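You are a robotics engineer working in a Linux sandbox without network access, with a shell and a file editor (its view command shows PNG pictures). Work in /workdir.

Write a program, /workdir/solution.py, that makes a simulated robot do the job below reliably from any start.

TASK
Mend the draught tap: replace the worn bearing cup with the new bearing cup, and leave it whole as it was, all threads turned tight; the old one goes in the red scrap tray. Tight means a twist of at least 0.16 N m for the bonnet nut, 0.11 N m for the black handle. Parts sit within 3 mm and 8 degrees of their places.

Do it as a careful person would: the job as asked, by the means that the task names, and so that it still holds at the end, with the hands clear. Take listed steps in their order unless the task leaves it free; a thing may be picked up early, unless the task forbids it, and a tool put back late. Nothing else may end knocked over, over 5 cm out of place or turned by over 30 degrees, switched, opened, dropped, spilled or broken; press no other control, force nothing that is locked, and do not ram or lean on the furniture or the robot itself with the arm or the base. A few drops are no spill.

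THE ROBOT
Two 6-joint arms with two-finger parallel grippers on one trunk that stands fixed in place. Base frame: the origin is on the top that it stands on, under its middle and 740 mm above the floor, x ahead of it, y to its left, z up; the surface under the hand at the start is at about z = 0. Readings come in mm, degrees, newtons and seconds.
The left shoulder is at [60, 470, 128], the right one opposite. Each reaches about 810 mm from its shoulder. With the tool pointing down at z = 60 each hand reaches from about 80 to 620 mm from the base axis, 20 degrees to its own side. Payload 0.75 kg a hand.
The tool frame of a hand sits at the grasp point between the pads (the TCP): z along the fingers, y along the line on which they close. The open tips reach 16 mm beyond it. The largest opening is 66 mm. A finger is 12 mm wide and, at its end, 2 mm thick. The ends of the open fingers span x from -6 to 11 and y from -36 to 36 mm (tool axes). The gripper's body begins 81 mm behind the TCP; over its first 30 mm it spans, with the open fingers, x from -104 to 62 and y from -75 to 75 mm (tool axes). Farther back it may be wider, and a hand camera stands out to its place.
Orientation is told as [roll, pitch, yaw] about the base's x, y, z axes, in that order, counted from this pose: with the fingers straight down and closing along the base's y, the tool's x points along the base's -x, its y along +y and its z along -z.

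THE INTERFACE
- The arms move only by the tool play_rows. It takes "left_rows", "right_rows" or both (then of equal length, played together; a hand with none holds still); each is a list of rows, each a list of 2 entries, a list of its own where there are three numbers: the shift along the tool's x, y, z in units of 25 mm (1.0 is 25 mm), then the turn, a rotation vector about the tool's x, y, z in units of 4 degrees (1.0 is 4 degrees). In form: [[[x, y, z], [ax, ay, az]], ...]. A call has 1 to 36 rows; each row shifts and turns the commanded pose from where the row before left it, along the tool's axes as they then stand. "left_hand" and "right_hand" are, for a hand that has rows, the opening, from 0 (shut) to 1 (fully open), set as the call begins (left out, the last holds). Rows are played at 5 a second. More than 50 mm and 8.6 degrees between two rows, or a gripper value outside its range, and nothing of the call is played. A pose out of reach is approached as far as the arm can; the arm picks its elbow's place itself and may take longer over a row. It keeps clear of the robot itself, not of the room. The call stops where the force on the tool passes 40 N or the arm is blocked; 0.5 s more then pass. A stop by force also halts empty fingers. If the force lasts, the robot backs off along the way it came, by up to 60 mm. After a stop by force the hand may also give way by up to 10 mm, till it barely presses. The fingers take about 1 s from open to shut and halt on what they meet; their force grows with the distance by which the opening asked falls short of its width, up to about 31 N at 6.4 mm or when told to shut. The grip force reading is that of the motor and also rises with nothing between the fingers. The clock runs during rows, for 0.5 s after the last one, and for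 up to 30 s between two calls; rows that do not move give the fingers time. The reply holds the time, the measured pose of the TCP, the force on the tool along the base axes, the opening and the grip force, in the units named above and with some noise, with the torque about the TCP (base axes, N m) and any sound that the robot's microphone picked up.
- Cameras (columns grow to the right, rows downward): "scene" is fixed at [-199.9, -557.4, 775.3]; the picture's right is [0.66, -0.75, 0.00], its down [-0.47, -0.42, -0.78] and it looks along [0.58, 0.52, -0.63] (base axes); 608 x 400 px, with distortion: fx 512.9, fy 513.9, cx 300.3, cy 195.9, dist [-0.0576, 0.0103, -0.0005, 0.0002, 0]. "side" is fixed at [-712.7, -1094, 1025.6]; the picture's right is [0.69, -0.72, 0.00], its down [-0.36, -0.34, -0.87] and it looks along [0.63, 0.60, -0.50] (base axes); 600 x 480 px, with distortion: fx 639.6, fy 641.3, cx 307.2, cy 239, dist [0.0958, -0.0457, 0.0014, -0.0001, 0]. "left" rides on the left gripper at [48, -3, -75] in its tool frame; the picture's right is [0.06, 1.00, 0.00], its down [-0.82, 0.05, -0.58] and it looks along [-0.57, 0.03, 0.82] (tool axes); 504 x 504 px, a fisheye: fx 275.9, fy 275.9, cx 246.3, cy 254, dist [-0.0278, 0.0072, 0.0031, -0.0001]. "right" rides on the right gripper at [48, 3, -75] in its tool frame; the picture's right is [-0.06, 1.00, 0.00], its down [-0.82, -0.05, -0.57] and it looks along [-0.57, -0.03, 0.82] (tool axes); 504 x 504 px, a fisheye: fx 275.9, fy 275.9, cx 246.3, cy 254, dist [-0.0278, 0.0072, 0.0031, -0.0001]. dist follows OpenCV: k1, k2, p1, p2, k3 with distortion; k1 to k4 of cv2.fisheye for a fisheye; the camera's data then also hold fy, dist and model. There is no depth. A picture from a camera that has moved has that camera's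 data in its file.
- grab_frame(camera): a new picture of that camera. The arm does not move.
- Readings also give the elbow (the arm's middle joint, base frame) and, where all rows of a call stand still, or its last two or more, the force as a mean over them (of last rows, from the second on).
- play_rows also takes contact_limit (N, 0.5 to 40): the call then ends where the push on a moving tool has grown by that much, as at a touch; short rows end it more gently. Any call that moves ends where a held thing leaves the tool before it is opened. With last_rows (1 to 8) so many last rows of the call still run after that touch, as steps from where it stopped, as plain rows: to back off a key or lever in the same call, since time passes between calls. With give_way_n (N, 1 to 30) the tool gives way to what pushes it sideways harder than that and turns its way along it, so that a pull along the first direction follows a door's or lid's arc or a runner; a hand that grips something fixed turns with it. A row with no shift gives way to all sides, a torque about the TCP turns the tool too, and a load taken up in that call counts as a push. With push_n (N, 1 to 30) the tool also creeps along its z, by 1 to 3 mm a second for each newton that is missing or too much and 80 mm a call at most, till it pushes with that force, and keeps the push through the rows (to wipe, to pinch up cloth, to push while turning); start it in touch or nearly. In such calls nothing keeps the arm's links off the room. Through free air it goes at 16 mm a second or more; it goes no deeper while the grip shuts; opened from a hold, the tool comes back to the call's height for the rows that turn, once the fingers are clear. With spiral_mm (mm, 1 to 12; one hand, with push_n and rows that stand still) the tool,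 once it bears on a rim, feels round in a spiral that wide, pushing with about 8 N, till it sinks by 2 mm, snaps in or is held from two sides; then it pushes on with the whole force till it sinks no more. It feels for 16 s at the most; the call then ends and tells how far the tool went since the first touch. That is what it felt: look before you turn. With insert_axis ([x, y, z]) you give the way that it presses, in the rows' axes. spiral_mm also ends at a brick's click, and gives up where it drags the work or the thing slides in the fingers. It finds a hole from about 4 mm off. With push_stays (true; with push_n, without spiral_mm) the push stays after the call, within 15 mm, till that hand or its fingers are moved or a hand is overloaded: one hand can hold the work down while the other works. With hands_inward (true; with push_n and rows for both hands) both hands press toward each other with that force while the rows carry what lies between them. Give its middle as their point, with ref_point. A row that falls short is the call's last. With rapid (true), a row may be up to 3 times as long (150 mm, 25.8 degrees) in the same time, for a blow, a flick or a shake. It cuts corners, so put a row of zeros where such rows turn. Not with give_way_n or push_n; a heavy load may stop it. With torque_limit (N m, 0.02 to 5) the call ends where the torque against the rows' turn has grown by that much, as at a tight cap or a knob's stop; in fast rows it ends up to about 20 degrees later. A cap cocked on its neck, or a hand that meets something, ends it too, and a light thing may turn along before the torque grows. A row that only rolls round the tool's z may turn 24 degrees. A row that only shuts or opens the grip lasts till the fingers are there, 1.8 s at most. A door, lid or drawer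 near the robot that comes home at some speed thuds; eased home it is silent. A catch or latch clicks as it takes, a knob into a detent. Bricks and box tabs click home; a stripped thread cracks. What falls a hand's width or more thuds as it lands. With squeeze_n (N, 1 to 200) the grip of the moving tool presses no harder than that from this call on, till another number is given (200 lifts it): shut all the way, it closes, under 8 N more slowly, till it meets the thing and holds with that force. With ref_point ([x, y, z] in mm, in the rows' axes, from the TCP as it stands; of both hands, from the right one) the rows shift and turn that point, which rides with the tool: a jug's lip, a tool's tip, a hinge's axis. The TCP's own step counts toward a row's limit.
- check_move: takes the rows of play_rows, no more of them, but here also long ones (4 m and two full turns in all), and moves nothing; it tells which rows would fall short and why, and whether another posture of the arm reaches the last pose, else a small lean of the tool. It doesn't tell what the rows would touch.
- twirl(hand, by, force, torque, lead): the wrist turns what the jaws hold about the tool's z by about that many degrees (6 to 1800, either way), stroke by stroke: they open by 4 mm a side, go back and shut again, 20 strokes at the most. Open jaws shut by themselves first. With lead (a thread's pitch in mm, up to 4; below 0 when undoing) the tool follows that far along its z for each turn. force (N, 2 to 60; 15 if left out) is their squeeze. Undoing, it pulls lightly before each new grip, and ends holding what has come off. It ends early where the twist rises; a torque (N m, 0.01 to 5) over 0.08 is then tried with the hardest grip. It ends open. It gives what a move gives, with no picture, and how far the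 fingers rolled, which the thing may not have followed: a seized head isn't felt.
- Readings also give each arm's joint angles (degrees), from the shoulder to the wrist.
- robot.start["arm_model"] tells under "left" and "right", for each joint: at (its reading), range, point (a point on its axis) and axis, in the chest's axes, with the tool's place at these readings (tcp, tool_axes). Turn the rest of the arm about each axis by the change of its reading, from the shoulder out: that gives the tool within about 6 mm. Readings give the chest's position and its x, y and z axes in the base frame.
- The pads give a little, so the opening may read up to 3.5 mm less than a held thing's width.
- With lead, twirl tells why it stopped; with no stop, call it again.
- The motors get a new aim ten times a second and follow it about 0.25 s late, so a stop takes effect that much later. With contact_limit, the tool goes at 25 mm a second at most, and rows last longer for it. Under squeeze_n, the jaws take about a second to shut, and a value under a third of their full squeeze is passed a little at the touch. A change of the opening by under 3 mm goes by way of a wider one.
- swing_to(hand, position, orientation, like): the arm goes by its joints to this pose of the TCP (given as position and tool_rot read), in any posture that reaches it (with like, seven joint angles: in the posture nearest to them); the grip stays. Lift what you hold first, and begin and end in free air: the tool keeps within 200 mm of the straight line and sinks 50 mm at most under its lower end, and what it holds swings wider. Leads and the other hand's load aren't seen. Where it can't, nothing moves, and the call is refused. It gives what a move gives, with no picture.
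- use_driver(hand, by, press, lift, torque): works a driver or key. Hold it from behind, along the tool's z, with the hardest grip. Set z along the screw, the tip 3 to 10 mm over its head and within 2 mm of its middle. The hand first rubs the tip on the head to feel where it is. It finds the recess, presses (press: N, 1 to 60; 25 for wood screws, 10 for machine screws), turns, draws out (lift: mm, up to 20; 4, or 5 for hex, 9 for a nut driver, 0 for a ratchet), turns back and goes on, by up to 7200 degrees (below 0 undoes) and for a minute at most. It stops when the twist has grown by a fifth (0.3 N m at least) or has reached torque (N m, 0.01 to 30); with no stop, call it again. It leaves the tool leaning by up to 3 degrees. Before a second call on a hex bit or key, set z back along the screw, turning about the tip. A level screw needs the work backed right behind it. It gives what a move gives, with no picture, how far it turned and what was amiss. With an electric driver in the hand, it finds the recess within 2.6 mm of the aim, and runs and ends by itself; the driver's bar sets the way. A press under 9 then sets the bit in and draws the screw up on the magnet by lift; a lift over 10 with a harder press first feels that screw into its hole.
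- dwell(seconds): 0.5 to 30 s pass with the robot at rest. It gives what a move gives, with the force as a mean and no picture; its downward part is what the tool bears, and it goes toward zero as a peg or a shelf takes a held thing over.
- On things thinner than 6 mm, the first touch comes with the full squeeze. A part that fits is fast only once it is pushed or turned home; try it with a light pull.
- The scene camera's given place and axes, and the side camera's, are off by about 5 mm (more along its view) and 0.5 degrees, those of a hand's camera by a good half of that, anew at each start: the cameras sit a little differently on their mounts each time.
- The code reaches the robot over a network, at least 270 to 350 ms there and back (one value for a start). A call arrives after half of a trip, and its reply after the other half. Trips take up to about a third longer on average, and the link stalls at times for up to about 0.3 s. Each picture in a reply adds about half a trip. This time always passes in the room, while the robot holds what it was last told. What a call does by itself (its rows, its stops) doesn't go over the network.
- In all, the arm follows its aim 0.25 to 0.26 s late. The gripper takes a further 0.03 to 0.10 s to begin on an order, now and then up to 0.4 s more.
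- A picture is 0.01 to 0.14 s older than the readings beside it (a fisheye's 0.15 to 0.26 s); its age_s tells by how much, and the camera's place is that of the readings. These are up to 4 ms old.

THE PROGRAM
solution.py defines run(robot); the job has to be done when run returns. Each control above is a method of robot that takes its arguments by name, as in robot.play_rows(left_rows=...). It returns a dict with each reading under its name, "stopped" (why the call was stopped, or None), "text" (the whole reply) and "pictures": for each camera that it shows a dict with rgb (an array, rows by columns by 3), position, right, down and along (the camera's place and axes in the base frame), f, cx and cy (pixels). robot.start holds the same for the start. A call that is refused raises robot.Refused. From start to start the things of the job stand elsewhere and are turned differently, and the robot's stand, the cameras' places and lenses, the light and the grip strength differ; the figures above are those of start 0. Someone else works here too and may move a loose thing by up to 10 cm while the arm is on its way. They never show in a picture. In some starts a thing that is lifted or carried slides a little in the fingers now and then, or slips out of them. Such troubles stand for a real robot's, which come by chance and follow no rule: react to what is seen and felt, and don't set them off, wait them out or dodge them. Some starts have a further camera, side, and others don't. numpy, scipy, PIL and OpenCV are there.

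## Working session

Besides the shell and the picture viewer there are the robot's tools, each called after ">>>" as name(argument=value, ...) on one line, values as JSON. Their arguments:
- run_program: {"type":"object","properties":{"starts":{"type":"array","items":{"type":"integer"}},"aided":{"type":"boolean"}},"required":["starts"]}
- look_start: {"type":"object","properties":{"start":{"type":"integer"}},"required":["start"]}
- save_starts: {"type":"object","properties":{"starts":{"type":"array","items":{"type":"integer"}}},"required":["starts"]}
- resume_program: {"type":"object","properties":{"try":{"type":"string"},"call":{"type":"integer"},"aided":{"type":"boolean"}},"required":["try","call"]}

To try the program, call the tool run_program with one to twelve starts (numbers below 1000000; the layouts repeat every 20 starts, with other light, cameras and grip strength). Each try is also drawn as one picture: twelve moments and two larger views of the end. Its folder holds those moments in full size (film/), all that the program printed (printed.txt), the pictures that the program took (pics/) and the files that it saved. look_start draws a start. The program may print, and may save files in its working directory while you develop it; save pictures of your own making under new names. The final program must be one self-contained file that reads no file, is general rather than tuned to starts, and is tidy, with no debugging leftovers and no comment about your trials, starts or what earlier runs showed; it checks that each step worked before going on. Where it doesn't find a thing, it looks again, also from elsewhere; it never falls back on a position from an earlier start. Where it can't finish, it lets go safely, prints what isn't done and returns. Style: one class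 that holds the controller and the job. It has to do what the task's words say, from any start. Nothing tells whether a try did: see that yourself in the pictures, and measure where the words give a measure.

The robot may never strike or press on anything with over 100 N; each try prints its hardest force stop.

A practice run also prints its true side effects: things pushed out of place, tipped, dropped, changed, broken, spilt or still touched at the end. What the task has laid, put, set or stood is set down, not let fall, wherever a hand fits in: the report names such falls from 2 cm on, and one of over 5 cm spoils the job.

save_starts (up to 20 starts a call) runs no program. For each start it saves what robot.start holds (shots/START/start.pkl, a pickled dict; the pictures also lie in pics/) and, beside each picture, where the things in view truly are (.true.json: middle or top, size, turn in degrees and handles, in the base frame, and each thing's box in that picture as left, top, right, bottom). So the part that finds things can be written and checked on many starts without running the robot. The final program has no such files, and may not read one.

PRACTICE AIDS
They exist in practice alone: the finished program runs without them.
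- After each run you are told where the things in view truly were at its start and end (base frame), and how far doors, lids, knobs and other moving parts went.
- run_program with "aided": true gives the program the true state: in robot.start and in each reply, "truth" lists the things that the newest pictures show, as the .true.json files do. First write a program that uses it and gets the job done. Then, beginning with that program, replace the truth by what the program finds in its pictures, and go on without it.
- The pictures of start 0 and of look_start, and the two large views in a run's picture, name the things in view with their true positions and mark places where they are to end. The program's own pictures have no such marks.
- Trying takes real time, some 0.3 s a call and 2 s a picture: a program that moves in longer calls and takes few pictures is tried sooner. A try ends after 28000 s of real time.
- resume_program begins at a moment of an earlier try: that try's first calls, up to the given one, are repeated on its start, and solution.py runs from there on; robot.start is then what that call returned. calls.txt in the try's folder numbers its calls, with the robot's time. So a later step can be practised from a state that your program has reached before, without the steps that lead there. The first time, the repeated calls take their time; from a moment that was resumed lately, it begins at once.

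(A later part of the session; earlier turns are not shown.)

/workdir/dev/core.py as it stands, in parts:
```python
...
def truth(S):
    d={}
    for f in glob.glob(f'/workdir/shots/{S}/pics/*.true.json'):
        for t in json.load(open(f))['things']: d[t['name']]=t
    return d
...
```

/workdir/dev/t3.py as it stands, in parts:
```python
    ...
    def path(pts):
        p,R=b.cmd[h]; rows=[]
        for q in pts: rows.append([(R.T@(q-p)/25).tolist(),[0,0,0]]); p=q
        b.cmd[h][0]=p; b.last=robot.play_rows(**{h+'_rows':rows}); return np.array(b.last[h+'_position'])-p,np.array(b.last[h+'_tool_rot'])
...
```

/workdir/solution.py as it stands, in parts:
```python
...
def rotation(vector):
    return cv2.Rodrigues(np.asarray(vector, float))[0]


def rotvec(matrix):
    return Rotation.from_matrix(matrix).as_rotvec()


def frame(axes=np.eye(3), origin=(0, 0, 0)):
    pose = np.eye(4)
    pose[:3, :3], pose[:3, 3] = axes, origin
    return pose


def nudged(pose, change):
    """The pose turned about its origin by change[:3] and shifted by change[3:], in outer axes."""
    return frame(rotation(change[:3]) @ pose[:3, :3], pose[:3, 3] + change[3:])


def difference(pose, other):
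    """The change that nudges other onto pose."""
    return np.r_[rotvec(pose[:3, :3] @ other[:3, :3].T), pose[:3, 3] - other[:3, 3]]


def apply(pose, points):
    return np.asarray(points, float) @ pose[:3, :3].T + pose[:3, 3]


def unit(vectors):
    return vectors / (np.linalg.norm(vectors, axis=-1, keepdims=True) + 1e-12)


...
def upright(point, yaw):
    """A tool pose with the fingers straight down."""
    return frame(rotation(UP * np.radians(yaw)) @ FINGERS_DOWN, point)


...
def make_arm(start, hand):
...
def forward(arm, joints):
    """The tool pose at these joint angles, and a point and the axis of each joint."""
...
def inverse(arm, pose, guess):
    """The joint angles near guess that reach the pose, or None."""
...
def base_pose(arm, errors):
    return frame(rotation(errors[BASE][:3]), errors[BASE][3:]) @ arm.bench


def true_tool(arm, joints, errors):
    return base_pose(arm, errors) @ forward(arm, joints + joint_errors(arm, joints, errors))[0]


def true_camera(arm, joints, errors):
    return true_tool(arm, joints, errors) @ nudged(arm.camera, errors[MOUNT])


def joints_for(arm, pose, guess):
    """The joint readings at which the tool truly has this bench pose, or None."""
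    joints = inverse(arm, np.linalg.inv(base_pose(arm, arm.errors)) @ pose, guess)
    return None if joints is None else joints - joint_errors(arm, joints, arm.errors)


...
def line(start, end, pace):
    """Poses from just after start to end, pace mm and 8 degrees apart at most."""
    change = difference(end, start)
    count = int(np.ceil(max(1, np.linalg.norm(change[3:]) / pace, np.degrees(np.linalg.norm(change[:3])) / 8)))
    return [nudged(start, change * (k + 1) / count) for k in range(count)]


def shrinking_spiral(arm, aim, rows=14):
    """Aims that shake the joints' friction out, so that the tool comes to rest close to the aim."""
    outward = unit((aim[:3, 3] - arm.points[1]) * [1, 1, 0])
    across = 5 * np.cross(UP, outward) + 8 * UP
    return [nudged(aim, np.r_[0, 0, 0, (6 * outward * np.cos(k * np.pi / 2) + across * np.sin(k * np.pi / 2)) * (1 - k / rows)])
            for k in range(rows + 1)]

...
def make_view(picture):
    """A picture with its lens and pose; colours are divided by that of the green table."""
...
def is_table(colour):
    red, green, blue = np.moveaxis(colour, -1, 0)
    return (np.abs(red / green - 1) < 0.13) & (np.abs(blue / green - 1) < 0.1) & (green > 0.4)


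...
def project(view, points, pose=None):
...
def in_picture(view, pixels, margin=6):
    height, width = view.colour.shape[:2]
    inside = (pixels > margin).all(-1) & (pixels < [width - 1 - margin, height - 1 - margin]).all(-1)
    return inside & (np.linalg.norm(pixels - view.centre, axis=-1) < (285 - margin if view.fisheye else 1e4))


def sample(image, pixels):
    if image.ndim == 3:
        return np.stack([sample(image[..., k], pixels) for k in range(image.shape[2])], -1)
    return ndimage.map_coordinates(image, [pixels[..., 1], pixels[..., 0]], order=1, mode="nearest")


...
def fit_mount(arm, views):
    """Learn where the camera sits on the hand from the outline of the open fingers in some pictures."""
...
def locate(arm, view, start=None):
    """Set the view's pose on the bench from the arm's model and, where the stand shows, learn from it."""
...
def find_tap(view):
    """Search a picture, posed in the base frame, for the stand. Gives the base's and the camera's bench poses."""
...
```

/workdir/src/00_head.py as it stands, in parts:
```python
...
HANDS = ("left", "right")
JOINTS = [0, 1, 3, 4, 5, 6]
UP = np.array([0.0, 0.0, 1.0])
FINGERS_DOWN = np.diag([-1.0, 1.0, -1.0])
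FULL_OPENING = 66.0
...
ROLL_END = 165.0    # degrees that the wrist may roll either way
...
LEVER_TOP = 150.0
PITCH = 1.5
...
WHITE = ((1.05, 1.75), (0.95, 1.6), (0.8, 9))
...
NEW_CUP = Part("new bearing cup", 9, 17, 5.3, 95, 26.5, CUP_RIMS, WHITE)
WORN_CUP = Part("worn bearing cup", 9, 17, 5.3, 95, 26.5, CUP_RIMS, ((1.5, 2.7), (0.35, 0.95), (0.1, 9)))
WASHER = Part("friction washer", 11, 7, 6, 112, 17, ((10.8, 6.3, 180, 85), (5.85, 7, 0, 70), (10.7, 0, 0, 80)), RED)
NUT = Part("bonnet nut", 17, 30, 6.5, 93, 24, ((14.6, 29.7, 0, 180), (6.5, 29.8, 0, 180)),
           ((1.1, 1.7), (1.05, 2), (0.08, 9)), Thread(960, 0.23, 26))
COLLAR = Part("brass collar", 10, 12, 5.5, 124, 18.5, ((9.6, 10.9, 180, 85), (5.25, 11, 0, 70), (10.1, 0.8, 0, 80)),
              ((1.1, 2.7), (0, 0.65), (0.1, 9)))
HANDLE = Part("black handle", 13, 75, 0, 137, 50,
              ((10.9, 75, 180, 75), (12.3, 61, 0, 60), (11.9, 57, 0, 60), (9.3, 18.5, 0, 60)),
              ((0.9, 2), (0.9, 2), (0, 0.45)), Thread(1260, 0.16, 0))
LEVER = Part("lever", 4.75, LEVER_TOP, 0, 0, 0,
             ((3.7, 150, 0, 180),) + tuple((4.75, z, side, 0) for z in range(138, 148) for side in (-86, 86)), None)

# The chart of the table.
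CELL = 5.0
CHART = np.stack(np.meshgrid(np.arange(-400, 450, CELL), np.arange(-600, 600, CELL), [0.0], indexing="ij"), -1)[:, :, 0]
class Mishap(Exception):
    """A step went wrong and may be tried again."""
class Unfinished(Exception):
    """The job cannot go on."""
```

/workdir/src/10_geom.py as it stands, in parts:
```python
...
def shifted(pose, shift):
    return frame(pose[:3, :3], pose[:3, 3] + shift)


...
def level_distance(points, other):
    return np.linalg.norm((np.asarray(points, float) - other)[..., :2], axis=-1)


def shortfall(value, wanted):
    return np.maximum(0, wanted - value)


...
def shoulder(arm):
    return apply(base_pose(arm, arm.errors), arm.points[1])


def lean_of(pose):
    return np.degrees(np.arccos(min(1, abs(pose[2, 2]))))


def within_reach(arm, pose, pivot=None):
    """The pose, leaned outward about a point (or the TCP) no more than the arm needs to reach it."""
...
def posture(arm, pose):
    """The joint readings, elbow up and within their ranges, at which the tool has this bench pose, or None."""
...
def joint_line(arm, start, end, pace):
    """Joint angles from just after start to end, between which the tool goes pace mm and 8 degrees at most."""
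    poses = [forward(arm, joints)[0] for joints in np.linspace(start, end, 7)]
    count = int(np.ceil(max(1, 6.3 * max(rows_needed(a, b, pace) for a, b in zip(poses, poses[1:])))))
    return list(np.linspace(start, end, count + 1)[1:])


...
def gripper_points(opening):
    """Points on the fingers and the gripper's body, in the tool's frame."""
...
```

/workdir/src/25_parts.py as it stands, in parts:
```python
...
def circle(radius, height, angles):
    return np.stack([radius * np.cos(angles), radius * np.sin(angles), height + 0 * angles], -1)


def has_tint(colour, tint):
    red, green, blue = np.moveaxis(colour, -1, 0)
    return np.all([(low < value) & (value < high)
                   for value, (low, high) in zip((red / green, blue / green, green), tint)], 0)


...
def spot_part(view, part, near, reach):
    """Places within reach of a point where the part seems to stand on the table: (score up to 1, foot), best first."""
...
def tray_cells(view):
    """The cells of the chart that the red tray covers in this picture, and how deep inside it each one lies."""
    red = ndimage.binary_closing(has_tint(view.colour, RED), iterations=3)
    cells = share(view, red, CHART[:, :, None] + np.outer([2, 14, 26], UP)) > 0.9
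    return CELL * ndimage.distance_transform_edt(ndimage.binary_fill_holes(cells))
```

```bash
cd /workdir; cat > src/30_arm.py <<'E'

class TapMender:
    """The controller of both arms, and the job."""

    def __init__(self, robot):
        self.robot = robot
        self.arms = [make_arm(robot.start, hand) for hand in HANDS]
        self.note(robot.start)
        for arm in self.arms:
            arm.aim = arm.read
            mounted = make_view(robot.start["pictures"][arm.name]).pose @ np.linalg.inv(arm.camera)
            arm.camera_offset = mounted[:3, 3] - arm.read[:3, 3]
        self.work = None
        self.stack = [WORN_CUP, WASHER, NUT, COLLAR, HANDLE]
        self.places = {}
        self.tray = None
        self.lever = np.zeros(3)
        self.overviews = []
        self.table_votes, self.paper_votes = np.zeros((2,) + CHART.shape[:2])
        self.from_things = self.from_paper = np.full(CHART.shape[:2], 500.0)

    # ------------------------------------------------------------ readings and rows

    def note(self, reply):
        for arm in self.arms:
            if arm.name + "_position" in reply:
                turn = Rotation.from_euler("xyz", reply[arm.name + "_tool_rot"], degrees=True).as_matrix()
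                arm.read = frame(turn @ FINGERS_DOWN, reply[arm.name + "_position"])
                coarse = np.radians(np.array(reply[arm.name + "_joint angles"])[JOINTS])
                fine = inverse(arm, arm.read, coarse)
                arm.joints = coarse if fine is None else fine
                arm.opening = reply[arm.name + "_opening"]
                arm.twist = reply[arm.name + "_torque"][2]

    def call(self, control, **arguments):
        reply = getattr(self.robot, control)(**arguments)
        self.note(reply)
        return reply

    def tool(self, arm):
        """Where the tool truly is on the bench."""
        return true_tool(arm, arm.joints, arm.errors)

    def foot(self, arm):
        """Where the held part's foot is on the bench."""
        return (self.tool(arm) @ arm.hold)[:3, 3]

    def play(self, arm, aims, opening=None, **options):
        """Play one row for each aim. A stop, or the loss of the held part, is a mishap."""
        if opening is not None:
            options[arm.name + "_hand"] = float(np.clip(opening / FULL_OPENING, 0, 1))
        arm.parked = False
        for first in range(0, len(aims), 36):
            rows = []
            for aim in aims[first:first + 36]:
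                step, arm.aim = np.linalg.inv(arm.aim) @ aim, aim
                rows.append([(step[:3, 3] / 25).tolist(), (np.degrees(rotvec(step[:3, :3])) / 4).tolist()])
            stopped = self.call("play_rows", **{arm.name + "_rows": rows}, **options)["stopped"]
            if stopped or "push_n" in options:
                arm.aim = arm.read
            if arm.part and arm.opening < 2 * arm.part.radius - 6:
                part, arm.part = arm.part, None
                raise Mishap(f"the {part.name} left the fingers")
            if stopped and "push_n" not in options:
                raise Mishap(f"the {arm.name} arm was stopped: {stopped}")

    def shift(self, arm, shift, pace=10, **options):
        self.play(arm, line(arm.aim, shifted(arm.aim, shift), pace), **options)

    def roll(self, arm, degrees, pitch=0.0, pace=23.9, rest=0):
        """Roll about the tool's axis, anticlockwise from above, rising by a pitch for each turn."""
        count = int(np.ceil(abs(degrees) / pace + 1e-6))
        aims = [arm.aim @ frame(rotation(-UP * np.radians(angle)), -UP * pitch * angle / 360)
                for angle in np.linspace(0, degrees, count + 1)[1:]]
        self.play(arm, aims + aims[-1:] * rest)

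    def rolled(self, arm):
        """How far the wrist is rolled, anticlockwise from above, in degrees."""
        return arm.side * np.degrees(arm.joints[5])

    # ------------------------------------------------------------ moves on the bench

    def aim_for(self, arm, pose):
        joints = joints_for(arm, pose, arm.joints)
        if joints is None:
            raise Mishap(f"a pose is out of the {arm.name} arm's reach")
        return forward(arm, joints)[0]

    def tool_for(self, arm, point, yaw):
        """The tool pose that brings the TCP, or the held part's foot, upright to a point."""
        if arm.part is None:
            return within_reach(arm, upright(point, yaw))
        return within_reach(arm, frame(rotation(UP * np.radians(yaw)), point) @ np.linalg.inv(arm.hold), point)

    def move(self, arm, pose, offset=None, pace=20, **options):
        """Go to a bench pose in a straight line, with the aim set off by what the arm is known to miss."""
        aim = nudged(self.aim_for(arm, pose), arm.droop if offset is None else offset)
        self.play(arm, line(arm.aim, aim, pace), **options)

    def rise(self, arm, height, pace=12):
        """Go straight up until the TCP is at this height."""
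        pose = self.tool(arm)
        pivot = self.foot(arm) if arm.part else pose[:3, 3]
        lift = UP * max(0, height - pose[2, 3])
        self.move(arm, within_reach(arm, shifted(pose, lift), pivot + lift), arm.droop - arm.drag, pace)

    def settle_at(self, arm, pose, within=0.7, tries=4):
        """Come to rest at a bench pose, correcting the aim by what the readings still miss."""
        goal = self.aim_for(arm, pose)
        for _ in range(tries):
            aim = nudged(goal, arm.droop)
            self.play(arm, line(arm.aim, aim, 20) + shrinking_spiral(arm, aim))
            miss = difference(goal, arm.read)
            arm.droop = arm.droop + miss * [0.7, 0.7, 0.7, 1, 1, 1]
            if np.linalg.norm(miss[3:] * [1, 1, 0.5]) < within:
                break

    def lower_to(self, arm, pose, top=20, within=1.5):
        """Come down on a bench pose in steps, each of which corrects what the one before missed.
        Gives the offset with which the aim should go on downward."""
        def above(height):
            pivot = (pose @ arm.hold if arm.part else pose)[:3, 3] + UP * height
            return within_reach(arm, shifted(pose, UP * height), pivot)
        self.settle_at(arm, above(top), within)
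        offset = arm.droop + arm.drag
        for height in (10, 4, 0):
            self.move(arm, above(height), offset, 5)
            offset = offset + difference(self.aim_for(arm, above(height)), arm.read) * [0.3, 0.3, 0.3, 0.8, 0.8, 0.6]
            if height == 4:
                arm.drag = offset - arm.droop
        return offset

    def feel_down(self, arm, most):
        """Go on down in small steps until the tool no longer follows, then ease off. Tells whether it met something."""
        heights = [arm.read[2, 3]]
        while len(heights) < 3 or heights[-3] - heights[-1] > 1.6:
            if heights[0] - heights[-1] > most:
                return False
            self.shift(arm, -2.5 * UP)
            heights.append(arm.read[2, 3])
        self.shift(arm, 4 * UP)
        return True

    def room(self, points, without=None):
        """How far each point is from the things on the table, apart from one part."""
        cells = np.moveaxis((points[..., :2] - CHART[0, 0, :2]) / CELL, -1, 0)
        things, paper = (ndimage.map_coordinates(field, cells, order=1, mode="nearest")
                         for field in (self.from_things, self.from_paper))
        height = points[..., 2]
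        posts = [(np.zeros(3), 17, 125), (np.zeros(3), 13, 212 if HANDLE in self.stack else LEVER_TOP),
                 (base_pose(self.arms[0], self.arms[0].errors)[:3, 3], 60, 1000)]
        posts += [([x, 0, 0], 24, 92) for x in (-25, 25, 50)]
        posts += [(foot, part.radius, part.height) for part, foot in self.places.items() if part is not without]
        distances = [np.hypot(things, shortfall(32, height)), np.hypot(paper + 0.25 * height, shortfall(270, height))]
        for foot, radius, top in posts:
            aside, over = level_distance(points, foot) - radius, height - top
            distances.append(np.where((aside > 0) & (over > 0), np.hypot(aside, over), np.maximum(aside, over)))
        return np.min(distances, 0)

    def hand_points(self, arm):
        points = gripper_points(arm.opening)
        if arm.part is None:
            return points
        return np.vstack([points, apply(arm.hold, circle(arm.part.radius, 0, np.arange(6)))])

    def travel(self, arm, pose, **options):
        """Go to a pose in the open along the clearest of some routes."""
        goal = posture(arm, pose)
        if goal is None:
            raise Mishap(f"a pose is out of the {arm.name} arm's reach")
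        ends, points, best = (self.tool(arm), pose), self.hand_points(arm), None
        for height, back in itertools.product((0, 130, 200, 260), (0, 110)) if arm.oriented else [(0, 0)]:
            corners = [posture(arm, within_reach(arm, shifted(end, UP * shortfall(end[2, 3], height)
                                                              + back * unit((shoulder(arm) - end[:3, 3]) * [1, 1, 0]))))
                       for end in ends if back or end[2, 3] < height]
            if any(corner is None for corner in corners):
                continue
            route = [arm.joints]
            for corner in corners + [goal]:
                route += joint_line(arm, route[-1], corner, 30 if arm.part else 40) + [corner]
            swept = np.array([apply(true_tool(arm, joints, arm.errors), points) for joints in route])
            gaps = np.minimum(self.room(swept), swept[..., 2] + 10).min(1)
            cost = (shortfall(gaps, 45) ** 2 + 3 * shortfall(gaps, 20) ** 2 + 15).sum()
            if best is None or cost < best[0]:
                best = (cost, route)
        aims = [nudged(forward(arm, joints)[0], arm.droop) for joints in best[1][1:]]
        self.play(arm, line(arm.aim, aims[0], 45) + aims[1:], **options)

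    def before_chest(self, arm, x, y, z, yaw):
        """A bench pose given in the base frame, with y and yaw counted toward the arm's own side."""
        return within_reach(arm, base_pose(arm, arm.errors) @ upright([x, arm.side * y, z], arm.side * yaw))

    def park(self, arm):
        if not arm.parked:
            self.travel(arm, self.before_chest(arm, 280, 440, 300, 0))
            arm.parked = True

    def use(self, arm):
        """Clear the bench of the other arm, and let this one learn its errors if it has not yet."""
        self.park(self.other(arm))
        if arm.oriented and not arm.studied:
            self.study(arm)
        return arm

    def other(self, arm):
        return next(other for other in self.arms if other is not arm)

    # ------------------------------------------------------------ looking

    def picture(self, arm):
        """A picture from the hand's camera, once the arm has come to rest."""
        view = make_view(self.call("grab_frame", camera=arm.name)["pictures"][arm.name])
        fine = inverse(arm, shifted(view.pose @ np.linalg.inv(arm.camera), -arm.camera_offset), arm.joints)
        view.joints = arm.joints if fine is None else fine
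        return view

    def look(self, arm):
        view = self.picture(arm)
        view.fit = locate(arm, view)
        return view

    def chart(self, view):
        """Add what a picture shows of the free table, the leaflet and the tray to the chart."""
        pixels = project(view, CHART)
        colour = sample(view.colour, pixels)
        seen = in_picture(view, pixels) & (level_distance(CHART, view.pose[:3, 3]) < 1.9 * view.pose[2, 3])
        self.table_votes += seen & is_table(colour)
        self.paper_votes += seen & has_tint(colour, WHITE)
        self.spot_tray(view)
        paper = ndimage.binary_opening(ndimage.binary_closing(self.paper_votes > self.table_votes, iterations=2), iterations=4)
        things = ndimage.binary_opening(self.table_votes == 0)
        self.from_things, self.from_paper = (CELL * ndimage.distance_transform_edt(~cells) if cells.any()
                                             else np.full(cells.shape, 500.0) for cells in (things, paper))
        self.overviews.append(view)

    def spot_tray(self, view):
        """Take the tray's place from a picture that shows enough of it."""
        depth = tray_cells(view)
        if depth.max() < 28:
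            return False
        self.tray = CHART[depth > depth.max() - 6].mean(0)
        self.table_votes[depth > 4] = 0
        return True

    def orient(self, arm):
        """Look round from above until the camera's mount is known and the tap is found."""
        self.use(arm)
        views, mounted = [], False
        for place in LOOKOUTS:
            self.travel(arm, self.before_chest(arm, *place))
            views.append(self.picture(arm))
            mounted = mounted or (len(views) >= 3 and fit_mount(arm, views))
            for view in views if mounted else []:
                view.pose = true_camera(arm, view.joints, arm.errors)
                found = find_tap(view)
                if found:
                    arm.bench, arm.oriented = found[0], True
                    locate(arm, view, found[1])
                    for other in views:
                        if other is not view:
                            locate(arm, other)
                        self.chart(other)
                    return
        raise Unfinished(f"the {arm.name} hand's camera did not find the tap")

    def study(self, arm):
        """Look at the tap's plate from several sides and heights to learn the arm's errors."""
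        home = shoulder(arm)
        beyond = shortfall(530, level_distance(home, 0))
        seen = 0
        for bearing, distance, height in ((0, 150, 230), (0, 165, 100), (45, 155, 150), (20, 150, 220),
                                          (-40, 160, 135), (-35, 150, 230)):
            angle = np.arctan2(home[1], home[0]) + arm.side * np.radians(bearing)
            self.travel(arm, self.tool_for(arm, circle(distance + beyond / 2, height, angle), np.degrees(angle) + 180))
            view = self.look(arm)
            seen += view.fit is not None
            self.chart(view)
        if seen < 3:
            raise Unfinished(f"the {arm.name} hand's camera cannot make out the tap's plate")
        arm.studied = True

E
cat > src/40_job.py <<'E'
    # ------------------------------------------------------------ gripping

    def grip(self, arm, part, foot, tool):
        """Shut the fingers on a part whose foot stands here, and check that they hold it."""
        self.play(arm, [arm.aim], opening=0)
        if not -5.5 < arm.opening - 2 * part.radius < 2:
            raise Mishap(f"the fingers did not close on the {part.name}")
        axis, middle = unit(UP @ tool[:3, :3] * [1, 0, 1]), foot + UP * min(part.grip, 0.6 * part.height)
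        origin = apply(np.linalg.inv(tool), middle) * [1, 0, 1] - axis * (middle - foot)[2]
        arm.part, arm.hold = part, frame(np.transpose([np.cross([0, 1, 0], axis), [0, 1, 0], axis]), origin)

    def let_go(self, arm, gap=26):
        opening, arm.part = arm.opening + gap, None
        self.play(arm, [arm.aim], opening=opening)

    def check_hold(self, arm):
        """See how the part lies in the fingers."""
        view = self.look(arm)
        hold, support = fit_held(view, arm.part, arm.hold)
        if support > 0.45:
            arm.hold = hold

    def grip_pose(self, arm, part, foot, yaw):
        """The tool pose around a standing part; a thin ring is taken by the middle of the fingertips."""
        pose = upright(foot + UP * part.grip, yaw) @ frame(origin=[0 if part.thread else -2, 0, 0])
        return within_reach(arm, pose, foot + UP * part.height / 2)

    def best_grip(self, arm, part, foot):
        """The score and the yaw of the clearest and most upright way to stand the hand around a part."""
        points, choices = gripper_points(2 * part.radius + 28), [(-np.inf, 0)]
        for yaw in range(-180, 180, 15):
            pose = self.grip_pose(arm, part, foot, yaw)
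            joints = posture(arm, pose)
            if joints is not None:
                gap = self.room(apply(pose, points), part)
                low = apply(pose, points)[:, 2] < 40
                choices.append((min(gap[~low].min(), 30) + 0.5 * min(gap[low].min(), 12) - 0.6 * lean_of(pose)
                                - 150 * abs(pose[2, 1]) - 2 * abs(joints[5]), yaw))
        return max(choices)

    def best_arm(self, part, foot):
        return max(self.arms, key=lambda arm: self.best_grip(arm, part, foot)[0] + 10 * (arm is self.work))

    # ------------------------------------------------------------ on the table

    def free_spot(self, *arms):
        """A free place on the table near the tap that these arms reach well."""
        base = base_pose(arms[0], arms[0].errors)[:3, 3]
        cost = (np.abs(level_distance(CHART, 0) - 150) + 6 * shortfall(self.room(CHART), 60)
                + 2 * shortfall(self.from_paper, 160) + 4 * shortfall(level_distance(CHART, base), 200))
        for arm in arms:
            span = level_distance(CHART, shoulder(arm))
            cost += 0.3 * span + 4 * (shortfall(545, span) + shortfall(span, 270))
        return CHART[np.unravel_index(cost.argmin(), cost.shape)]

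    def sightings(self, part, views):
        """Places where these pictures may show the part, likeliest first."""
        spots = [spot for view in views for spot in spot_part(view, part, np.zeros(3), 600)
                 if level_distance(spot[1], 0) > 45 and ndimage.map_coordinates(
                     self.from_paper, (spot[1][:2, None] - CHART[0, 0, :2, None]) / CELL, order=0, mode="nearest") > 10
                 and all(level_distance(spot[1], foot) > other.radius + 4
                         for other, foot in self.places.items() if other is not part)]
        places = []
        while spots and len(places) < 3:
            weights = [sum(score for score, other in spots if level_distance(foot, other) < 25) + own for own, foot in spots]
            places.append(spots[int(np.argmax(weights))][1])
            spots = [spot for spot in spots if level_distance(spot[1], places[-1]) >= 25]
        return places

    def whereabouts(self, part):
        """Places to look for a part: where it was last, then whatever pictures from elsewhere suggest."""
        if part in self.places:
            yield self.places[part]
        else:
            yield from self.sightings(part, self.overviews)
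        for arm in (self.work, self.other(self.work)):
            self.use(arm)
            views = []
            for place in LOOKOUTS:
                self.travel(arm, self.before_chest(arm, *place), opening=FULL_OPENING)
                views.append(self.look(arm))
                self.chart(views[-1])
            yield from self.sightings(part, views)

    def close_in(self, part, foot):
        """Follow a part with the camera and grip it. Gives the arm, or None where the part is not there."""
        arm = None
        for _ in range(5):
            if arm is None:
                arm = self.use(self.best_arm(part, foot))
                yaw = self.best_grip(arm, part, foot)[1]
                self.travel(arm, self.grip_pose(arm, part, foot + UP * 75, yaw), opening=2 * part.radius + 28)
                seen = find_part(self.look(arm), part, foot, 140)
                if seen is None:
                    return None
                moved, foot = level_distance(seen, foot), seen
                self.places[part] = foot
                if moved > 20:
                    arm = None
                    continue
            self.lower_to(arm, self.grip_pose(arm, part, foot, yaw))
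            view = self.look(arm)
            seen = find_part(view, part, foot, 140)
            if seen is not None:
                self.places[part] = foot = seen
                ahead, aside, _ = apply(np.linalg.inv(view.tool), self.grip_pose(arm, part, foot, yaw)[:3, 3])
                if abs(ahead) < 1.8 and abs(aside) < 3.5:
                    self.grip(arm, part, foot, view.tool)
                    return arm
            if seen is None or np.hypot(ahead, aside) > 8:
                self.rise(arm, part.grip + 75)
                arm = None
        raise Mishap(f"the hand did not get round the {part.name}")

    def pick_up(self, part):
        for foot in self.whereabouts(part):
            arm = self.close_in(part, foot)
            if arm:
                self.rise(arm, part.grip + 45)
                self.check_hold(arm)
                del self.places[part]
                return arm
        raise Unfinished(f"the {part.name} was not found")

    def hover(self, arm, spot):
        """Carry the held part to above a place; gives the yaw to set it down with."""
        yaw = self.best_grip(arm, arm.part, spot)[1]
        self.travel(arm, self.tool_for(arm, spot + UP * 60, yaw))
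        return yaw

    def set_down(self, arm, spot, yaw):
        """Lower the held part until it stands, let go and draw back; gives a picture of it."""
        part = arm.part
        self.lower_to(arm, self.tool_for(arm, spot + UP * 7, yaw), within=4)
        if not self.feel_down(arm, 20) or self.foot(arm)[2] > spot[2] + 7:
            raise Mishap(f"the {part.name} found no rest")
        self.places[part] = self.foot(arm) * [1, 1, 0]
        self.let_go(arm)
        self.rise(arm, part.grip + 70)
        return self.look(arm)

    def put_aside(self, arm, *takers):
        """Stand the held part on a free place of the table."""
        part, spot = arm.part, self.free_spot(arm, *takers)
        yaw = self.hover(arm, spot)
        self.check_hold(arm)
        seen = find_part(self.set_down(arm, spot, yaw), part, self.places[part], 140)
        if seen is None:
            raise Mishap(f"the {part.name} does not stand where it was put")
        self.places[part] = seen

    # ------------------------------------------------------------ at the tap

    def at_tap(self, arm, aside, back, height):
        """The pose, looking across the tap, with the TCP or the held part's foot off the lever's axis by so much."""
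        return self.tool_for(arm, np.array([-aside, arm.side * back, height], float), -90 * arm.side)

    def reach_round(self, arm, part):
        """Stand the open fingers around a part on the tap; the handle is entered from the side."""
        pose = self.grip_pose(arm, part, UP * part.seat, -90 * arm.side)
        if part is HANDLE:
            self.travel(arm, self.at_tap(arm, 0, 85, pose[2, 3]), opening=FULL_OPENING)
            self.move(arm, pose)
            self.look(arm)
            self.settle_at(arm, pose)
        else:
            self.travel(arm, self.at_tap(arm, 0, 0, LEVER_TOP + 35), opening=2 * part.radius + 28)
            self.look(arm)
            self.lower_to(arm, pose)

    def leave_tap(self, arm):
        """Draw the open hand back from the tap."""
        if HANDLE in self.stack:
            self.roll(arm, self.side_roll(arm))
            self.move(arm, self.at_tap(arm, 0, 85, self.tool(arm)[2, 3]))
        else:
            self.rise(arm, LEVER_TOP + 25)

    def side_roll(self, arm):
        """The roll that makes the hand look across the tap."""
        return arm.side * np.degrees(posture(arm, self.at_tap(arm, 0, 0, LEVER_TOP))[5]) - self.rolled(arm)

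    def regrip(self, arm, roll, recentre=False):
        """Open, roll the wrist to this angle, and shut again on the same part."""
        part, hold = arm.part, arm.hold
        self.let_go(arm, 22)
        self.roll(arm, roll - self.rolled(arm))
        if recentre:
            self.look(arm)
            x, y, _ = -self.tool(arm)[:3, 0]
            self.settle_at(arm, upright(UP * (part.seat + part.grip + 3), np.degrees(np.arctan2(y, x))), 1.0, 2)
        self.grip(arm, part, UP * part.seat, self.tool(arm))
        arm.hold = hold

    def unscrew(self, arm):
        """Undo the held part stroke by stroke until a light pull lifts it."""
        part, turned = arm.part, 0
        while turned < part.thread.run + 2400:
            self.regrip(arm, -ROLL_END)
            self.roll(arm, 2 * ROLL_END, PITCH)
            turned += 2 * ROLL_END
            if turned > part.thread.run + 200:
                before = arm.read[2, 3]
                self.shift(arm, 12 * UP, 4)
                if arm.read[2, 3] - before > 4:
                    return
                self.shift(arm, -12 * UP, 4)
        raise Unfinished(f"the {part.name} does not come off")

    def take_off(self, part):
        """Take the topmost part off the tap."""
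        arm = self.use(self.work)
        self.reach_round(arm, part)
        self.grip(arm, part, UP * part.seat, self.tool(arm))
        if part.thread:
            self.unscrew(arm)
        self.rise(arm, LEVER_TOP + 18 + arm.hold[2, 3], 8)
        self.stack.remove(part)
        return arm

    def find_lever(self, arm):
        """See where the tip of the loose lever leans to."""
        for back, height in ((25, 160), (40, 150), (15, 165)):
            self.travel(arm, self.at_tap(arm, 0, back, LEVER_TOP + 25), opening=FULL_OPENING)
            self.move(arm, self.at_tap(arm, 0, back, height))
            foot, support = fit_upright(self.look(arm), LEVER, np.zeros(3), 4.5)
            self.rise(arm, LEVER_TOP + 25)
            if support > 0.4:
                self.lever = foot * [1, 1, 0]
                return
        self.lever = np.zeros(3)

    def thread_on(self, arm):
        """Slide the held part over the lever and down until it rests."""
        part = arm.part
        mouth = part.thread.mouth if part.thread else 0
        entry = LEVER_TOP - mouth
        self.travel(arm, self.at_tap(arm, 70, 0, LEVER_TOP + 22))
        self.check_hold(arm)

        def over_lever(height, share=1.0):
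            return self.tool_for(arm, share * self.lever + UP * height, -90 * arm.side)
        self.move(arm, over_lever(LEVER_TOP + 22))
        offset = self.lower_to(arm, over_lever(entry + 2), mouth + 18, 0.7)
        self.move(arm, over_lever(entry - 8), offset, 2.5)
        if self.foot(arm)[2] > entry - 3:
            self.play(arm, [arm.aim] * 2, push_n=6, spiral_mm=5)
            if self.foot(arm)[2] > entry - 3:
                raise Mishap(f"the {part.name} does not go over the lever")
        rest = part.seat + (part.thread.run + 170) * PITCH / 360 if part.thread else part.seat
        if rest + 5 < self.foot(arm)[2]:
            self.move(arm, over_lever(rest + 5, 0), offset, 5)
        if not self.feel_down(arm, 16) or self.foot(arm)[2] > rest + 4:
            raise Mishap(f"the {part.name} does not go down to its seat")

    def screw_down(self, arm):
        """Turn the held part back to seat its thread, run it down and tighten it by feel."""
        part, thread = arm.part, arm.part.thread
        pivot = (arm.aim @ arm.hold)[:3, 3]
        axis = (arm.aim @ arm.hold)[:3, 2]

        def spin(degrees, pitch):
            angles = np.linspace(0, degrees, int(abs(degrees) / 8) + 2)[1:]
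            turns = [(rotation(axis * np.radians(angle)), axis * pitch * angle / 360) for angle in angles]
            self.play(arm, [frame(turn, pivot - turn @ pivot + sink) @ arm.aim for turn, sink in turns])
        spin(ROLL_END - self.rolled(arm), 0)
        spin(-2 * ROLL_END, PITCH)
        self.stack.append(part)
        turned, idle, twists = 2 * ROLL_END, [], []
        self.regrip(arm, ROLL_END, True)
        while turned < thread.run + 1200:
            left = self.rolled(arm) + ROLL_END
            if left < 12:
                self.regrip(arm, ROLL_END)
                twists = []
                continue
            loaded = twists and twists[-1] > 0.06
            step = 4 if loaded else np.clip(thread.run - turned, 12, left)
            self.roll(arm, -step, PITCH, 16, 3)
            turned += step
            twists.append(arm.twist - np.median(idle or [0.08]))
            if twists[-1] < 0.06:
                idle.append(arm.twist)
            if np.mean(twists[-2:]) > thread.twist or (len(twists) > 14 and min(twists[-14:]) > 0.06):
                if max(twists) < thread.twist - 0.06:
                    raise Unfinished(f"the fingers slip on the {part.name} before it is tight")
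                self.roll(arm, 12)
                return
        raise Unfinished(f"the {part.name} does not get tight")

    def straighten_handle(self, arm):
        """Pinch the handle from two sides until it stands over its place."""
        for _ in range(3):
            foot, support = fit_upright(self.look(arm), HANDLE, UP * HANDLE.seat, 6, 3)
            if support > 0.4 and level_distance(foot, 0) < 1.8:
                return
            self.reach_round(arm, HANDLE)
            for turn in (90, -90):
                self.grip(arm, HANDLE, UP * HANDLE.seat, self.tool(arm))
                self.let_go(arm, 40)
                self.roll(arm, arm.side * turn)
            self.leave_tap(arm)

    # ------------------------------------------------------------ the steps

    def strip(self, part):
        """Take a part off the tap and stand it on the table."""
        if part in self.stack:
            self.put_aside(self.take_off(part))

    def find_tray(self):
        for arm in (self.work, self.other(self.work)):
            for place in LOOKOUTS:
                if self.tray is not None:
                    return
                self.use(arm)
                self.travel(arm, self.before_chest(arm, *place))
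                self.chart(self.look(arm))
        if self.tray is None:
            raise Unfinished("the scrap tray was not found")

    def scrap(self, part):
        """Put the worn part into the tray, by way of the table where only the other arm reaches the tray."""
        self.find_tray()
        arm = self.take_off(part) if part in self.stack else self.pick_up(part)
        for _ in range(4):
            taker = self.best_arm(part, self.tray)
            if taker is not arm and level_distance(self.tray, shoulder(arm)) > 655:
                self.put_aside(arm, taker)
                arm = self.pick_up(part, taker)
            tray, yaw = self.tray, self.hover(arm, self.tray + UP * 4)
            if self.spot_tray(self.look(arm)) and level_distance(tray, self.tray) < 20:
                view = self.set_down(arm, (tray + self.tray) / 2 + UP * 4, yaw)
                self.spot_tray(view)
                if level_distance(self.places.pop(part), self.tray) > 35:
                    raise Mishap(f"the {part.name} is not in the tray")
                return
            if tray is self.tray:
                self.tray = None
                self.find_tray()
        raise Mishap("the tray did not stay put")

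    def refit(self, part):
        """Put a part back on the tap."""
        arm = self.work
        if part not in self.stack:
            self.find_lever(self.use(arm))
            taker = self.pick_up(part)
            if taker is not arm or lean_of(arm.hold) > 6:
                self.put_aside(taker, arm)
                self.pick_up(part, arm)
            self.thread_on(arm)
        else:
            self.reach_round(self.use(arm), part)
            self.grip(arm, part, UP * part.seat, self.tool(arm))
        if part.thread:
            self.screw_down(arm)
        else:
            self.stack.append(part)
        self.let_go(arm, 40 if part.thread else 26)
        self.leave_tap(arm)

    def attempt(self, step, part):
        step(part)

    def mend(self):
        for arm in self.arms:
            self.orient(arm)
        self.work = self.use(min(self.arms, key=lambda arm: level_distance(shoulder(arm), 0)))
        for part in (HANDLE, COLLAR, NUT, WASHER):
            self.attempt(self.strip, part)
        self.attempt(self.scrap, WORN_CUP)
        for part in (NEW_CUP, WASHER, NUT, COLLAR, HANDLE):
            self.attempt(self.refit, part)
        self.straighten_handle(self.work)
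        self.park(self.work)


def run(robot):
    TapMender(robot).mend()
E
python3 - <<'E'
p='/workdir/src/40_job.py'; s=open(p).read()
s=s.replace("def close_in(self, part, foot):","def close_in(self, part, foot, taker):").replace("arm = self.use(self.best_arm(part, foot))","arm = self.use(taker or self.best_arm(part, foot))")
s=s.replace("def pick_up(self, part):","def pick_up(self, part, taker=None):").replace("arm = self.close_in(part, foot)","arm = self.close_in(part, foot, taker)")
open(p,'w').write(s)
p='/workdir/src/00_head.py'; s=open(p).read()
s=s.replace('''# The chart of the table.
''','''# Places to look round from, in the base frame: x, y toward the arm's own side, z and yaw.
LOOKOUTS = ((250, 230, 290, -10), (270, 170, 290, -60), (270, 150, 290, -120),
            (330, 330, 290, -25), (200, 90, 280, -15), (400, 200, 280, -100), (300, 330, 290, -165))

# The chart of the table.
''')
open(p,'w').write(s)
E
cat > dev/hooks.py <<'E'


import pickle, time, os, traceback
np.set_printoptions(linewidth=200, suppress=True, precision=1)
_fit_held, _find_part, _fit_upright = fit_held, find_part, fit_upright
DEV = None


def truth_foot(name):
    t = DEV.T.get(name)
    if t is None or DEV.origin is None: return None
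    return np.r_[np.array(t['centre'][:2]) - DEV.origin, t['foot_top_z'][0]]


def fit_held(view, part, expected):
    hold, sup = _fit_held(view, part, expected)
    t = truth_foot(part.name) if part.name in view.truth else None
    print(f'    held {part.name} sup {sup:.2f} exp', expected[:3, 3], 'fit', hold[:3, 3], 'tilt %.1f' % np.degrees(difference(hold, expected)[1]), '' if t is None else f'true {apply(np.linalg.inv(view.tool), t)} tilt {DEV.T[part.name]["tilt"]}')
    return hold, sup


def find_part(view, part, near, reach):
    foot = _find_part(view, part, near, reach)
    print(f'    find {part.name} near', near, '->', foot, 'true', truth_foot(part.name) if part.name in view.truth else '')
    return foot


def fit_upright(view, part, foot, reach, rise=0.3):
    f, sup = _fit_upright(view, part, foot, reach, rise)
    if part is LEVER or foot[2] > 50:
        t = DEV.T.get('ball lever' if part is LEVER else part.name, {})
        print(f'    fit {part.name}', f, 'sup %.2f' % sup, t.get('centre'), t.get('tilt'), t.get('yaw'))
    return f, sup


class Dev(TapMender):
    ncall = 0; t = 0; origin = None; depth = 0

    def __init__(self, robot):
        global DEV
        DEV = self; self.T = {}; self.stackname = []
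        TapMender.__init__(self, robot)
        for t in robot.start.get('truth', []):
            if t['name'] in ('black handle', 'bonnet nut'): self.origin = np.array(t['centre'][:2])

    def call(self, control, **a):
        r = TapMender.call(self, control, **a)
        self.ncall += 1; self.last = r
        if 'truth' in r: self.T.update({t['name']: t for t in r['truth']})
        if control != 'grab_frame':
            self.t = r['t']
            extra = [l for l in r['text'].split('\n') if not l.startswith(('left', 'right', 'chest', 't:'))]
            if r['stopped'] or 'push_n' in a or any(l.strip() for l in extra):
                print(f'  ! [{self.ncall} t={r["t"]}]', {k: v for k, v in a.items() if 'rows' not in k}, ' '.join(extra)[:300])
        return r

    def picture(self, arm):
        view = TapMender.picture(self, arm)
        view.raw = self.last['pictures'][arm.name]; view.truth = {t['name']: t for t in self.last.get('truth', [])}
        view.name = f'v{self.ncall:03d}_{arm.name[0]}_' + (self.stackname[-1] if self.stackname else '')
        cv2.imwrite(view.name + '.png', view.raw['rgb'][:, :, ::-1])
        self.dump(arm, view)
        return view

    def dump(self, arm, view):
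        pickle.dump(dict(pic={k: v for k, v in view.raw.items() if k != 'rgb'}, pose=view.pose, tool=getattr(view, 'tool', None), joints=view.joints, hand=arm.name,
                         opening=arm.opening, errors=arm.errors, bench=arm.bench, truth=list(view.truth.values()), origin=self.origin,
                         part=arm.part and arm.part.name, hold=arm.hold, places={p.name: f for p, f in self.places.items()}), open(view.name + '.pkl', 'wb'))

    def look(self, arm):
        view = TapMender.look(self, arm)
        self.dump(arm, view)
        if self.stackname[-1:] == ['study']: print('    look', view.fit and (view.fit.support, view.fit.change * [57, 57, 57, 1, 1, 1]))
        return view

    def chart(self, view):
        TapMender.chart(self, view)
        im = np.dstack([np.clip(self.from_paper, 0, 255), np.clip(self.from_things * 2, 0, 255), 255 * (self.table_votes == 0)]).astype(np.uint8)
        cv2.imwrite('chart.png', cv2.resize(im[::-1, ::-1], None, fx=3, fy=3, interpolation=0))

    def roll(self, arm, degrees, pitch=0.0, pace=23.9, rest=0):
        TapMender.roll(self, arm, degrees, pitch, pace, rest)
        if rest: print(f'[{degrees:.0f} {arm.twist:.2f}]', end=' ')
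        elif pitch: print('    stroke', self.tool(arm)[:3, 3], 'Tz', arm.twist, 'open', arm.opening)

    def lower_to(self, arm, pose, *a, **k):
        n = self.ncall
        o = TapMender.lower_to(self, arm, pose, *a, **k)
        print(f'    lower n={self.ncall - n}', pose[:3, 3], 'miss', difference(pose, self.tool(arm)) * [57, 57, 57, 1, 1, 1], 'droop', arm.droop[3:], 'drag', arm.drag[3:], 'lean %.1f' % lean_of(pose))
        return o

    def feel_down(self, arm, most):
        n = self.ncall; z = self.foot(arm)
        ok = TapMender.feel_down(self, arm, most)
        print(f'    feel n={self.ncall - n}', ok, z, '->', self.foot(arm), 'F', self.last[arm.name + '_force'])
        return ok

    def grip(self, arm, part, foot, tool):
        try: TapMender.grip(self, arm, part, foot, tool)
        finally:
            if self.stackname[-1] != 'regrip': print(f'    grip {part.name} open', arm.opening, 'force', self.last[arm.name + '_finger_force'], 'hold', arm.hold[:3, 3] if arm.part else None)


def traced(name, loud):
    f = getattr(TapMender, name)
    def g(self, *a, **k):
        if loud: print(f'{"  " * (loud - 1)}{name} [{self.ncall} t={self.t:.0f}]', *[getattr(x, 'name', x) for x in a if not callable(x)])
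        self.stackname.append(name)
        try: return f(self, *a, **k)
        finally: self.stackname.pop()
    setattr(Dev, name, g)


for _n, _l in dict(orient=1, study=1, strip=1, scrap=1, refit=1, straighten_handle=1, take_off=2, put_aside=2, pick_up=2, close_in=2, thread_on=2, screw_down=2, find_lever=0,
                   set_down=2, regrip=0, check_hold=0, reach_round=0, find_tray=0, recover=1, give_up=1).items():
    if hasattr(TapMender, _n): traced(_n, _l)


def run(robot):
    s = Dev(robot)
    try: s.mend()
    except Exception: print(traceback.format_exc())
    print('end', s.ncall, s.t, 'cpu %.0f' % time.process_time())
E
cat > dev/build.sh <<'E'
#!/bin/bash
# build.sh [extra] : development build with logging ; build.sh final : the clean program
cd /workdir
if [ "$1" = final ]; then cat src/*.py > solution.py; else cat src/*.py dev/hooks.py ${1:+dev/$1} > solution.py; fi
python3 -c "import ast;ast.parse(open('solution.py').read())"; python3 -m pyflakes solution.py 2>/dev/null | head
E
dev/build.sh; python3 -c "
import sys; sys.path.insert(0,'/workdir'); import solution"
```

```text
(no output)
```

```bash
cd /workdir; python3 - <<'E'
p='/workdir/src/40_job.py'; s=open(p).read()
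s=s.replace("tray, yaw = self.tray, self.hover(arm, self.tray + UP * 4)","tray, yaw = self.tray, self.hover(self.use(arm), self.tray + UP * 4)")
s=s.replace("def over_lever(height, share=1.0):\n            return self.tool_for(arm, share * self.lever","def over_lever(height, leaning=True):\n            return self.tool_for(arm, leaning * self.lever").replace("over_lever(rest + 5, 0)","over_lever(rest + 5, False)")
open(p,'w').write(s)
E
dev/build.sh
```

```text
(no output)
```

>>> run_program(starts=[0,5], aided=true)

```text
start 0: the program ran to its end; ended at 197 s after 93 calls; force stops 0; side effects: none; picture: runs/019_start0/film.png
truly, at the start (base frame, mm): new bearing cup middle [401.0, -24.0, 9.0], turned 54.0 degrees; brass collar middle [345.0, 70.0, 130.0], turned -90.0 degrees; bonnet nut middle [345.0, 70.0, 109.0], turned -90.0 degrees; black handle middle [345.0, 70.0, 174.0], turned -90.0 degrees; tap scrap top [208.0, -101.0, 4.0], turned 129.0 degrees; red scrap tray middle [208.0, -101.0, 14.0], turned 129.0 degrees; peg board middle [345.0, 320.0, 16.0], turned -90.0 degrees; leaflet middle [595.0, -271.0, 133.0], turned -100.0 degrees
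truly, at the end (base frame, mm): ball lever middle [345.0, 70.0, 111.0], turned -87.0 degrees; new bearing cup middle [401.0, -24.0, 9.0], turned 54.0 degrees; brass collar middle [201.0, 113.0, 6.0], turned 61.0 degrees; bonnet nut middle [345.0, 70.0, 109.0], turned -90.0 degrees; black handle middle [241.0, 176.0, 38.0], turned -41.0 degrees; tap scrap top [208.0, -101.0, 4.0], turned 129.0 degrees; red scrap tray middle [208.0, -101.0, 14.0], turned 129.0 degrees; peg board middle [345.0, 320.0, 16.0], turned -90.0 degrees; leaflet middle [595.0, -271.0, 133.0], turned -100.0 degrees
, array([-0. , -0. ,  0. , -0.1,  0.1, -0.1]))
strip [27 t=54] black handle
  take_off [27 t=54] black handle
    grip black handle open 21.1 force 31.3 hold [-0.2  0.  49.9]
    stroke [ -0.   -0.4 188.6] Tz -0.07 open 21.1
    stroke [ -0.   -0.7 190.1] Tz -0.08 open 20.9
    stroke [  0.2  -0.2 193.5] Tz -0.09 open 21.3
    stroke [  0.2   0.3 194.7] Tz -0.08 open 21.3
    stroke [  0.1   0.5 196.1] Tz -0.07 open 21.1
  put_aside [55 t=121] left
    held black handle sup 0.69 exp [-0.2  0.  49.9] fit [ 1.9 -0.2 51.1] tilt 0.1 true [-0.7 -0.7 53.2] tilt 1
  set_down [57 t=129] left [-105.  110.    0.] -45
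    lower n=4 [-103.6  108.5   58.1] miss [ 0.6  0.4 -0.2  0.2  0.1 -1.3] droop [-2.1 -1.1  1.6] drag [-2.7  1.8 -5. ] lean 0.4
    feel n=5 True [-104.9  109.3    8.3] -> [-104.2  108.4    1.9] F [0.8, 0.6, 4.2]
    find black handle near [-104.2  108.4    0. ] -> [-104.2  107.6   -0.1] true [-104.  106.    0.]
strip [69 t=147] brass collar
  take_off [69 t=147] brass collar
    lower n=5 [  0.   -2.  142.5] miss [-0.2 -0.  -0.1 -0.4 -0.9  0. ] droop [-1.  -0.3  3.5] drag [-3.3  0.4 -3.7] lean 0.0
    grip brass collar open 19.3 force 31.3 hold [ 1.1  0.  18.5]
  put_aside [78 t=169] left
    held brass collar sup 0.96 exp [ 1.1  0.  18.5] fit [ 2.4  0.3 15.8] tilt -1.5 true [ 1.3 -1.  15.5] tilt 1
  set_down [80 t=177] left [-145.   45.    0.] 60
    lower n=4 [-143.3   47.3   22.7] miss [ 0.   0.  -0.1  1.1 -1.   0.7] droop [-2.2 -1.4  1. ] drag [-2.9  2.1 -5.2] lean 1.7
    feel n=6 True [-146.1   45.9    6.3] -> [-145.    42.8   -0.2] F [0.3, 0.7, 7.0]
    find brass collar near [-145.    42.8   -0. ] -> None true [-144.   43.    0.]
Traceback (most recent call last):
  File "solution.py", line 1472, in run
    try: s.mend()
         ~~~~~~^^
  File "solution.py", line 1342, in mend
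    self.attempt(self.strip, part)
    ~~~~~~~~~~~~^^^^^^^^^^^^^^^^^^
  File "solution.py", line 1335, in attempt
    step(part)
    ~~~~^^^^^^
  File "solution.py", line 1460, in g
    try: return f(self, *a, **k)
                ~^^^^^^^^^^^^^^^
  File "solution.py", line 1280, in strip
    self.put_aside(self.take_off(part))
    ~~~~~~~~~~~~~~^^^^^^^^^^^^^^^^^^^^^
  File "solution.py", line 1460, in g
    try: return f(self, *a, **k)
                ~^^^^^^^^^^^^^^^
  File "solution.py", line 1120, in put_aside
    raise Mishap(f"the {part.name} does not stand where it was put")
<run_path>.Mishap: the brass collar does not stand where it was put

end 93 195.9 cpu 14

start 5: the program ran to its end; ended at 158 s after 71 calls; force stops 0; side effects: none; picture: runs/019_start5/film.png
truly, at the start (base frame, mm): new bearing cup middle [141.0, -136.0, 9.0], turned 158.0 degrees; brass collar middle [245.0, -30.0, 130.0], turned -90.0 degrees; bonnet nut middle [245.0, -30.0, 109.0], turned -90.0 degrees; black handle middle [245.0, -30.0, 174.0], turned -90.0 degrees; tap scrap top [275.0, -191.0, 4.0], turned 84.0 degrees; red scrap tray middle [275.0, -191.0, 14.0], turned 84.0 degrees; peg board middle [245.0, 220.0, 16.0], turned -90.0 degrees; leaflet middle [560.0, -202.0, 133.0], turned -88.0 degrees
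truly, at the end (base frame, mm): ball lever middle [245.0, -30.0, 111.0], turned -85.0 degrees; new bearing cup middle [141.0, -136.0, 9.0], turned 158.0 degrees; brass collar middle [245.0, -30.0, 130.0], turned -90.0 degrees; bonnet nut middle [245.0, -30.0, 109.0], turned -90.0 degrees; black handle middle [118.0, -199.0, 38.0], turned -44.0 degrees; tap scrap top [275.0, -191.0, 4.0], turned 84.0 degrees; red scrap tray middle [275.0, -191.0, 14.0], turned 84.0 degrees; peg board middle [245.0, 220.0, 16.0], turned -90.0 degrees; leaflet middle [560.0, -202.0, 133.0], turned -88.0 degrees
orient [0 t=0] left
orient [7 t=11] right
study [14 t=27] right
    look (44, array([ 0.5, -0.4, -0.1, -3.8, -1.4, -0.5]))
    look (49, array([ 0.4, -0.4, -0.1, -2. , -3.4, -0.9]))
    look (51, array([ 0.2, -0. ,  0. , -1.5,  0.6, -0.8]))
    look (45, array([-0. , -0. , -0. ,  0. ,  0.1,  0.1]))
    look (40, array([ 0.1, -0. , -0.1,  0.8, -0.8,  0.4]))
    look (40, array([ 0.1,  0. , -0. , -0.1,  0.1,  0.2]))
strip [26 t=52] black handle
  take_off [26 t=52] black handle
    grip black handle open 20.9 force 32.5 hold [ 0. -0. 48.]
    stroke [  0.    0.1 186.5] Tz -0.05 open 20.8
    stroke [ -0.3  -0.8 189.9] Tz -0.06 open 21.0
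    stroke [ -0.2  -0.2 192.1] Tz -0.08 open 20.9
    stroke [  0.   -0.3 193.7] Tz -0.04 open 21.0
    stroke [ -0.5  -0.1 195.7] Tz -0.04 open 20.7
  put_aside [56 t=129] right
    held black handle sup 0.63 exp [ 0. -0. 48.] fit [ 3.7  0.2 52.4] tilt 4.2 true [-0.8 -0.2 52.3] tilt 1
  set_down [58 t=138] right [-130. -175.    0.] 75
    lower n=4 [-130.3 -175.1   59.5] miss [-0.4  0.   0.1 -0.9 -0.2 -0.2] droop [0.3 0.  1.5] drag [ 0.4 -2.6 -3.2] lean 4.2
    feel n=6 True [-129.1 -174.4    7.2] -> [-127.2 -171.4   -0.2] F [0.9, 2.6, 4.0]
    find black handle near [-127.2 -171.4   -0. ] -> None true [-127. -169.    0.]
Traceback (most recent call last):
  File "solution.py", line 1472, in run
    try: s.mend()
         ~~~~~~^^
  File "solution.py", line 1342, in mend
    self.attempt(self.strip, part)
    ~~~~~~~~~~~~^^^^^^^^^^^^^^^^^^
  File "solution.py", line 1335, in attempt
    step(part)
    ~~~~^^^^^^
  File "solution.py", line 1460, in g
    try: return f(self, *a, **k)
                ~^^^^^^^^^^^^^^^
  File "solution.py", line 1280, in strip
    self.put_aside(self.take_off(part))
    ~~~~~~~~~~~~~~^^^^^^^^^^^^^^^^^^^^^
  File "solution.py", line 1460, in g
    try: return f(self, *a, **k)
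                ~^^^^^^^^^^^^^^^
  File "solution.py", line 1120, in put_aside
    raise Mishap(f"the {part.name} does not stand where it was put")
<run_path>.Mishap: the black handle does not stand where it was put

end 71 157.8 cpu 12
```

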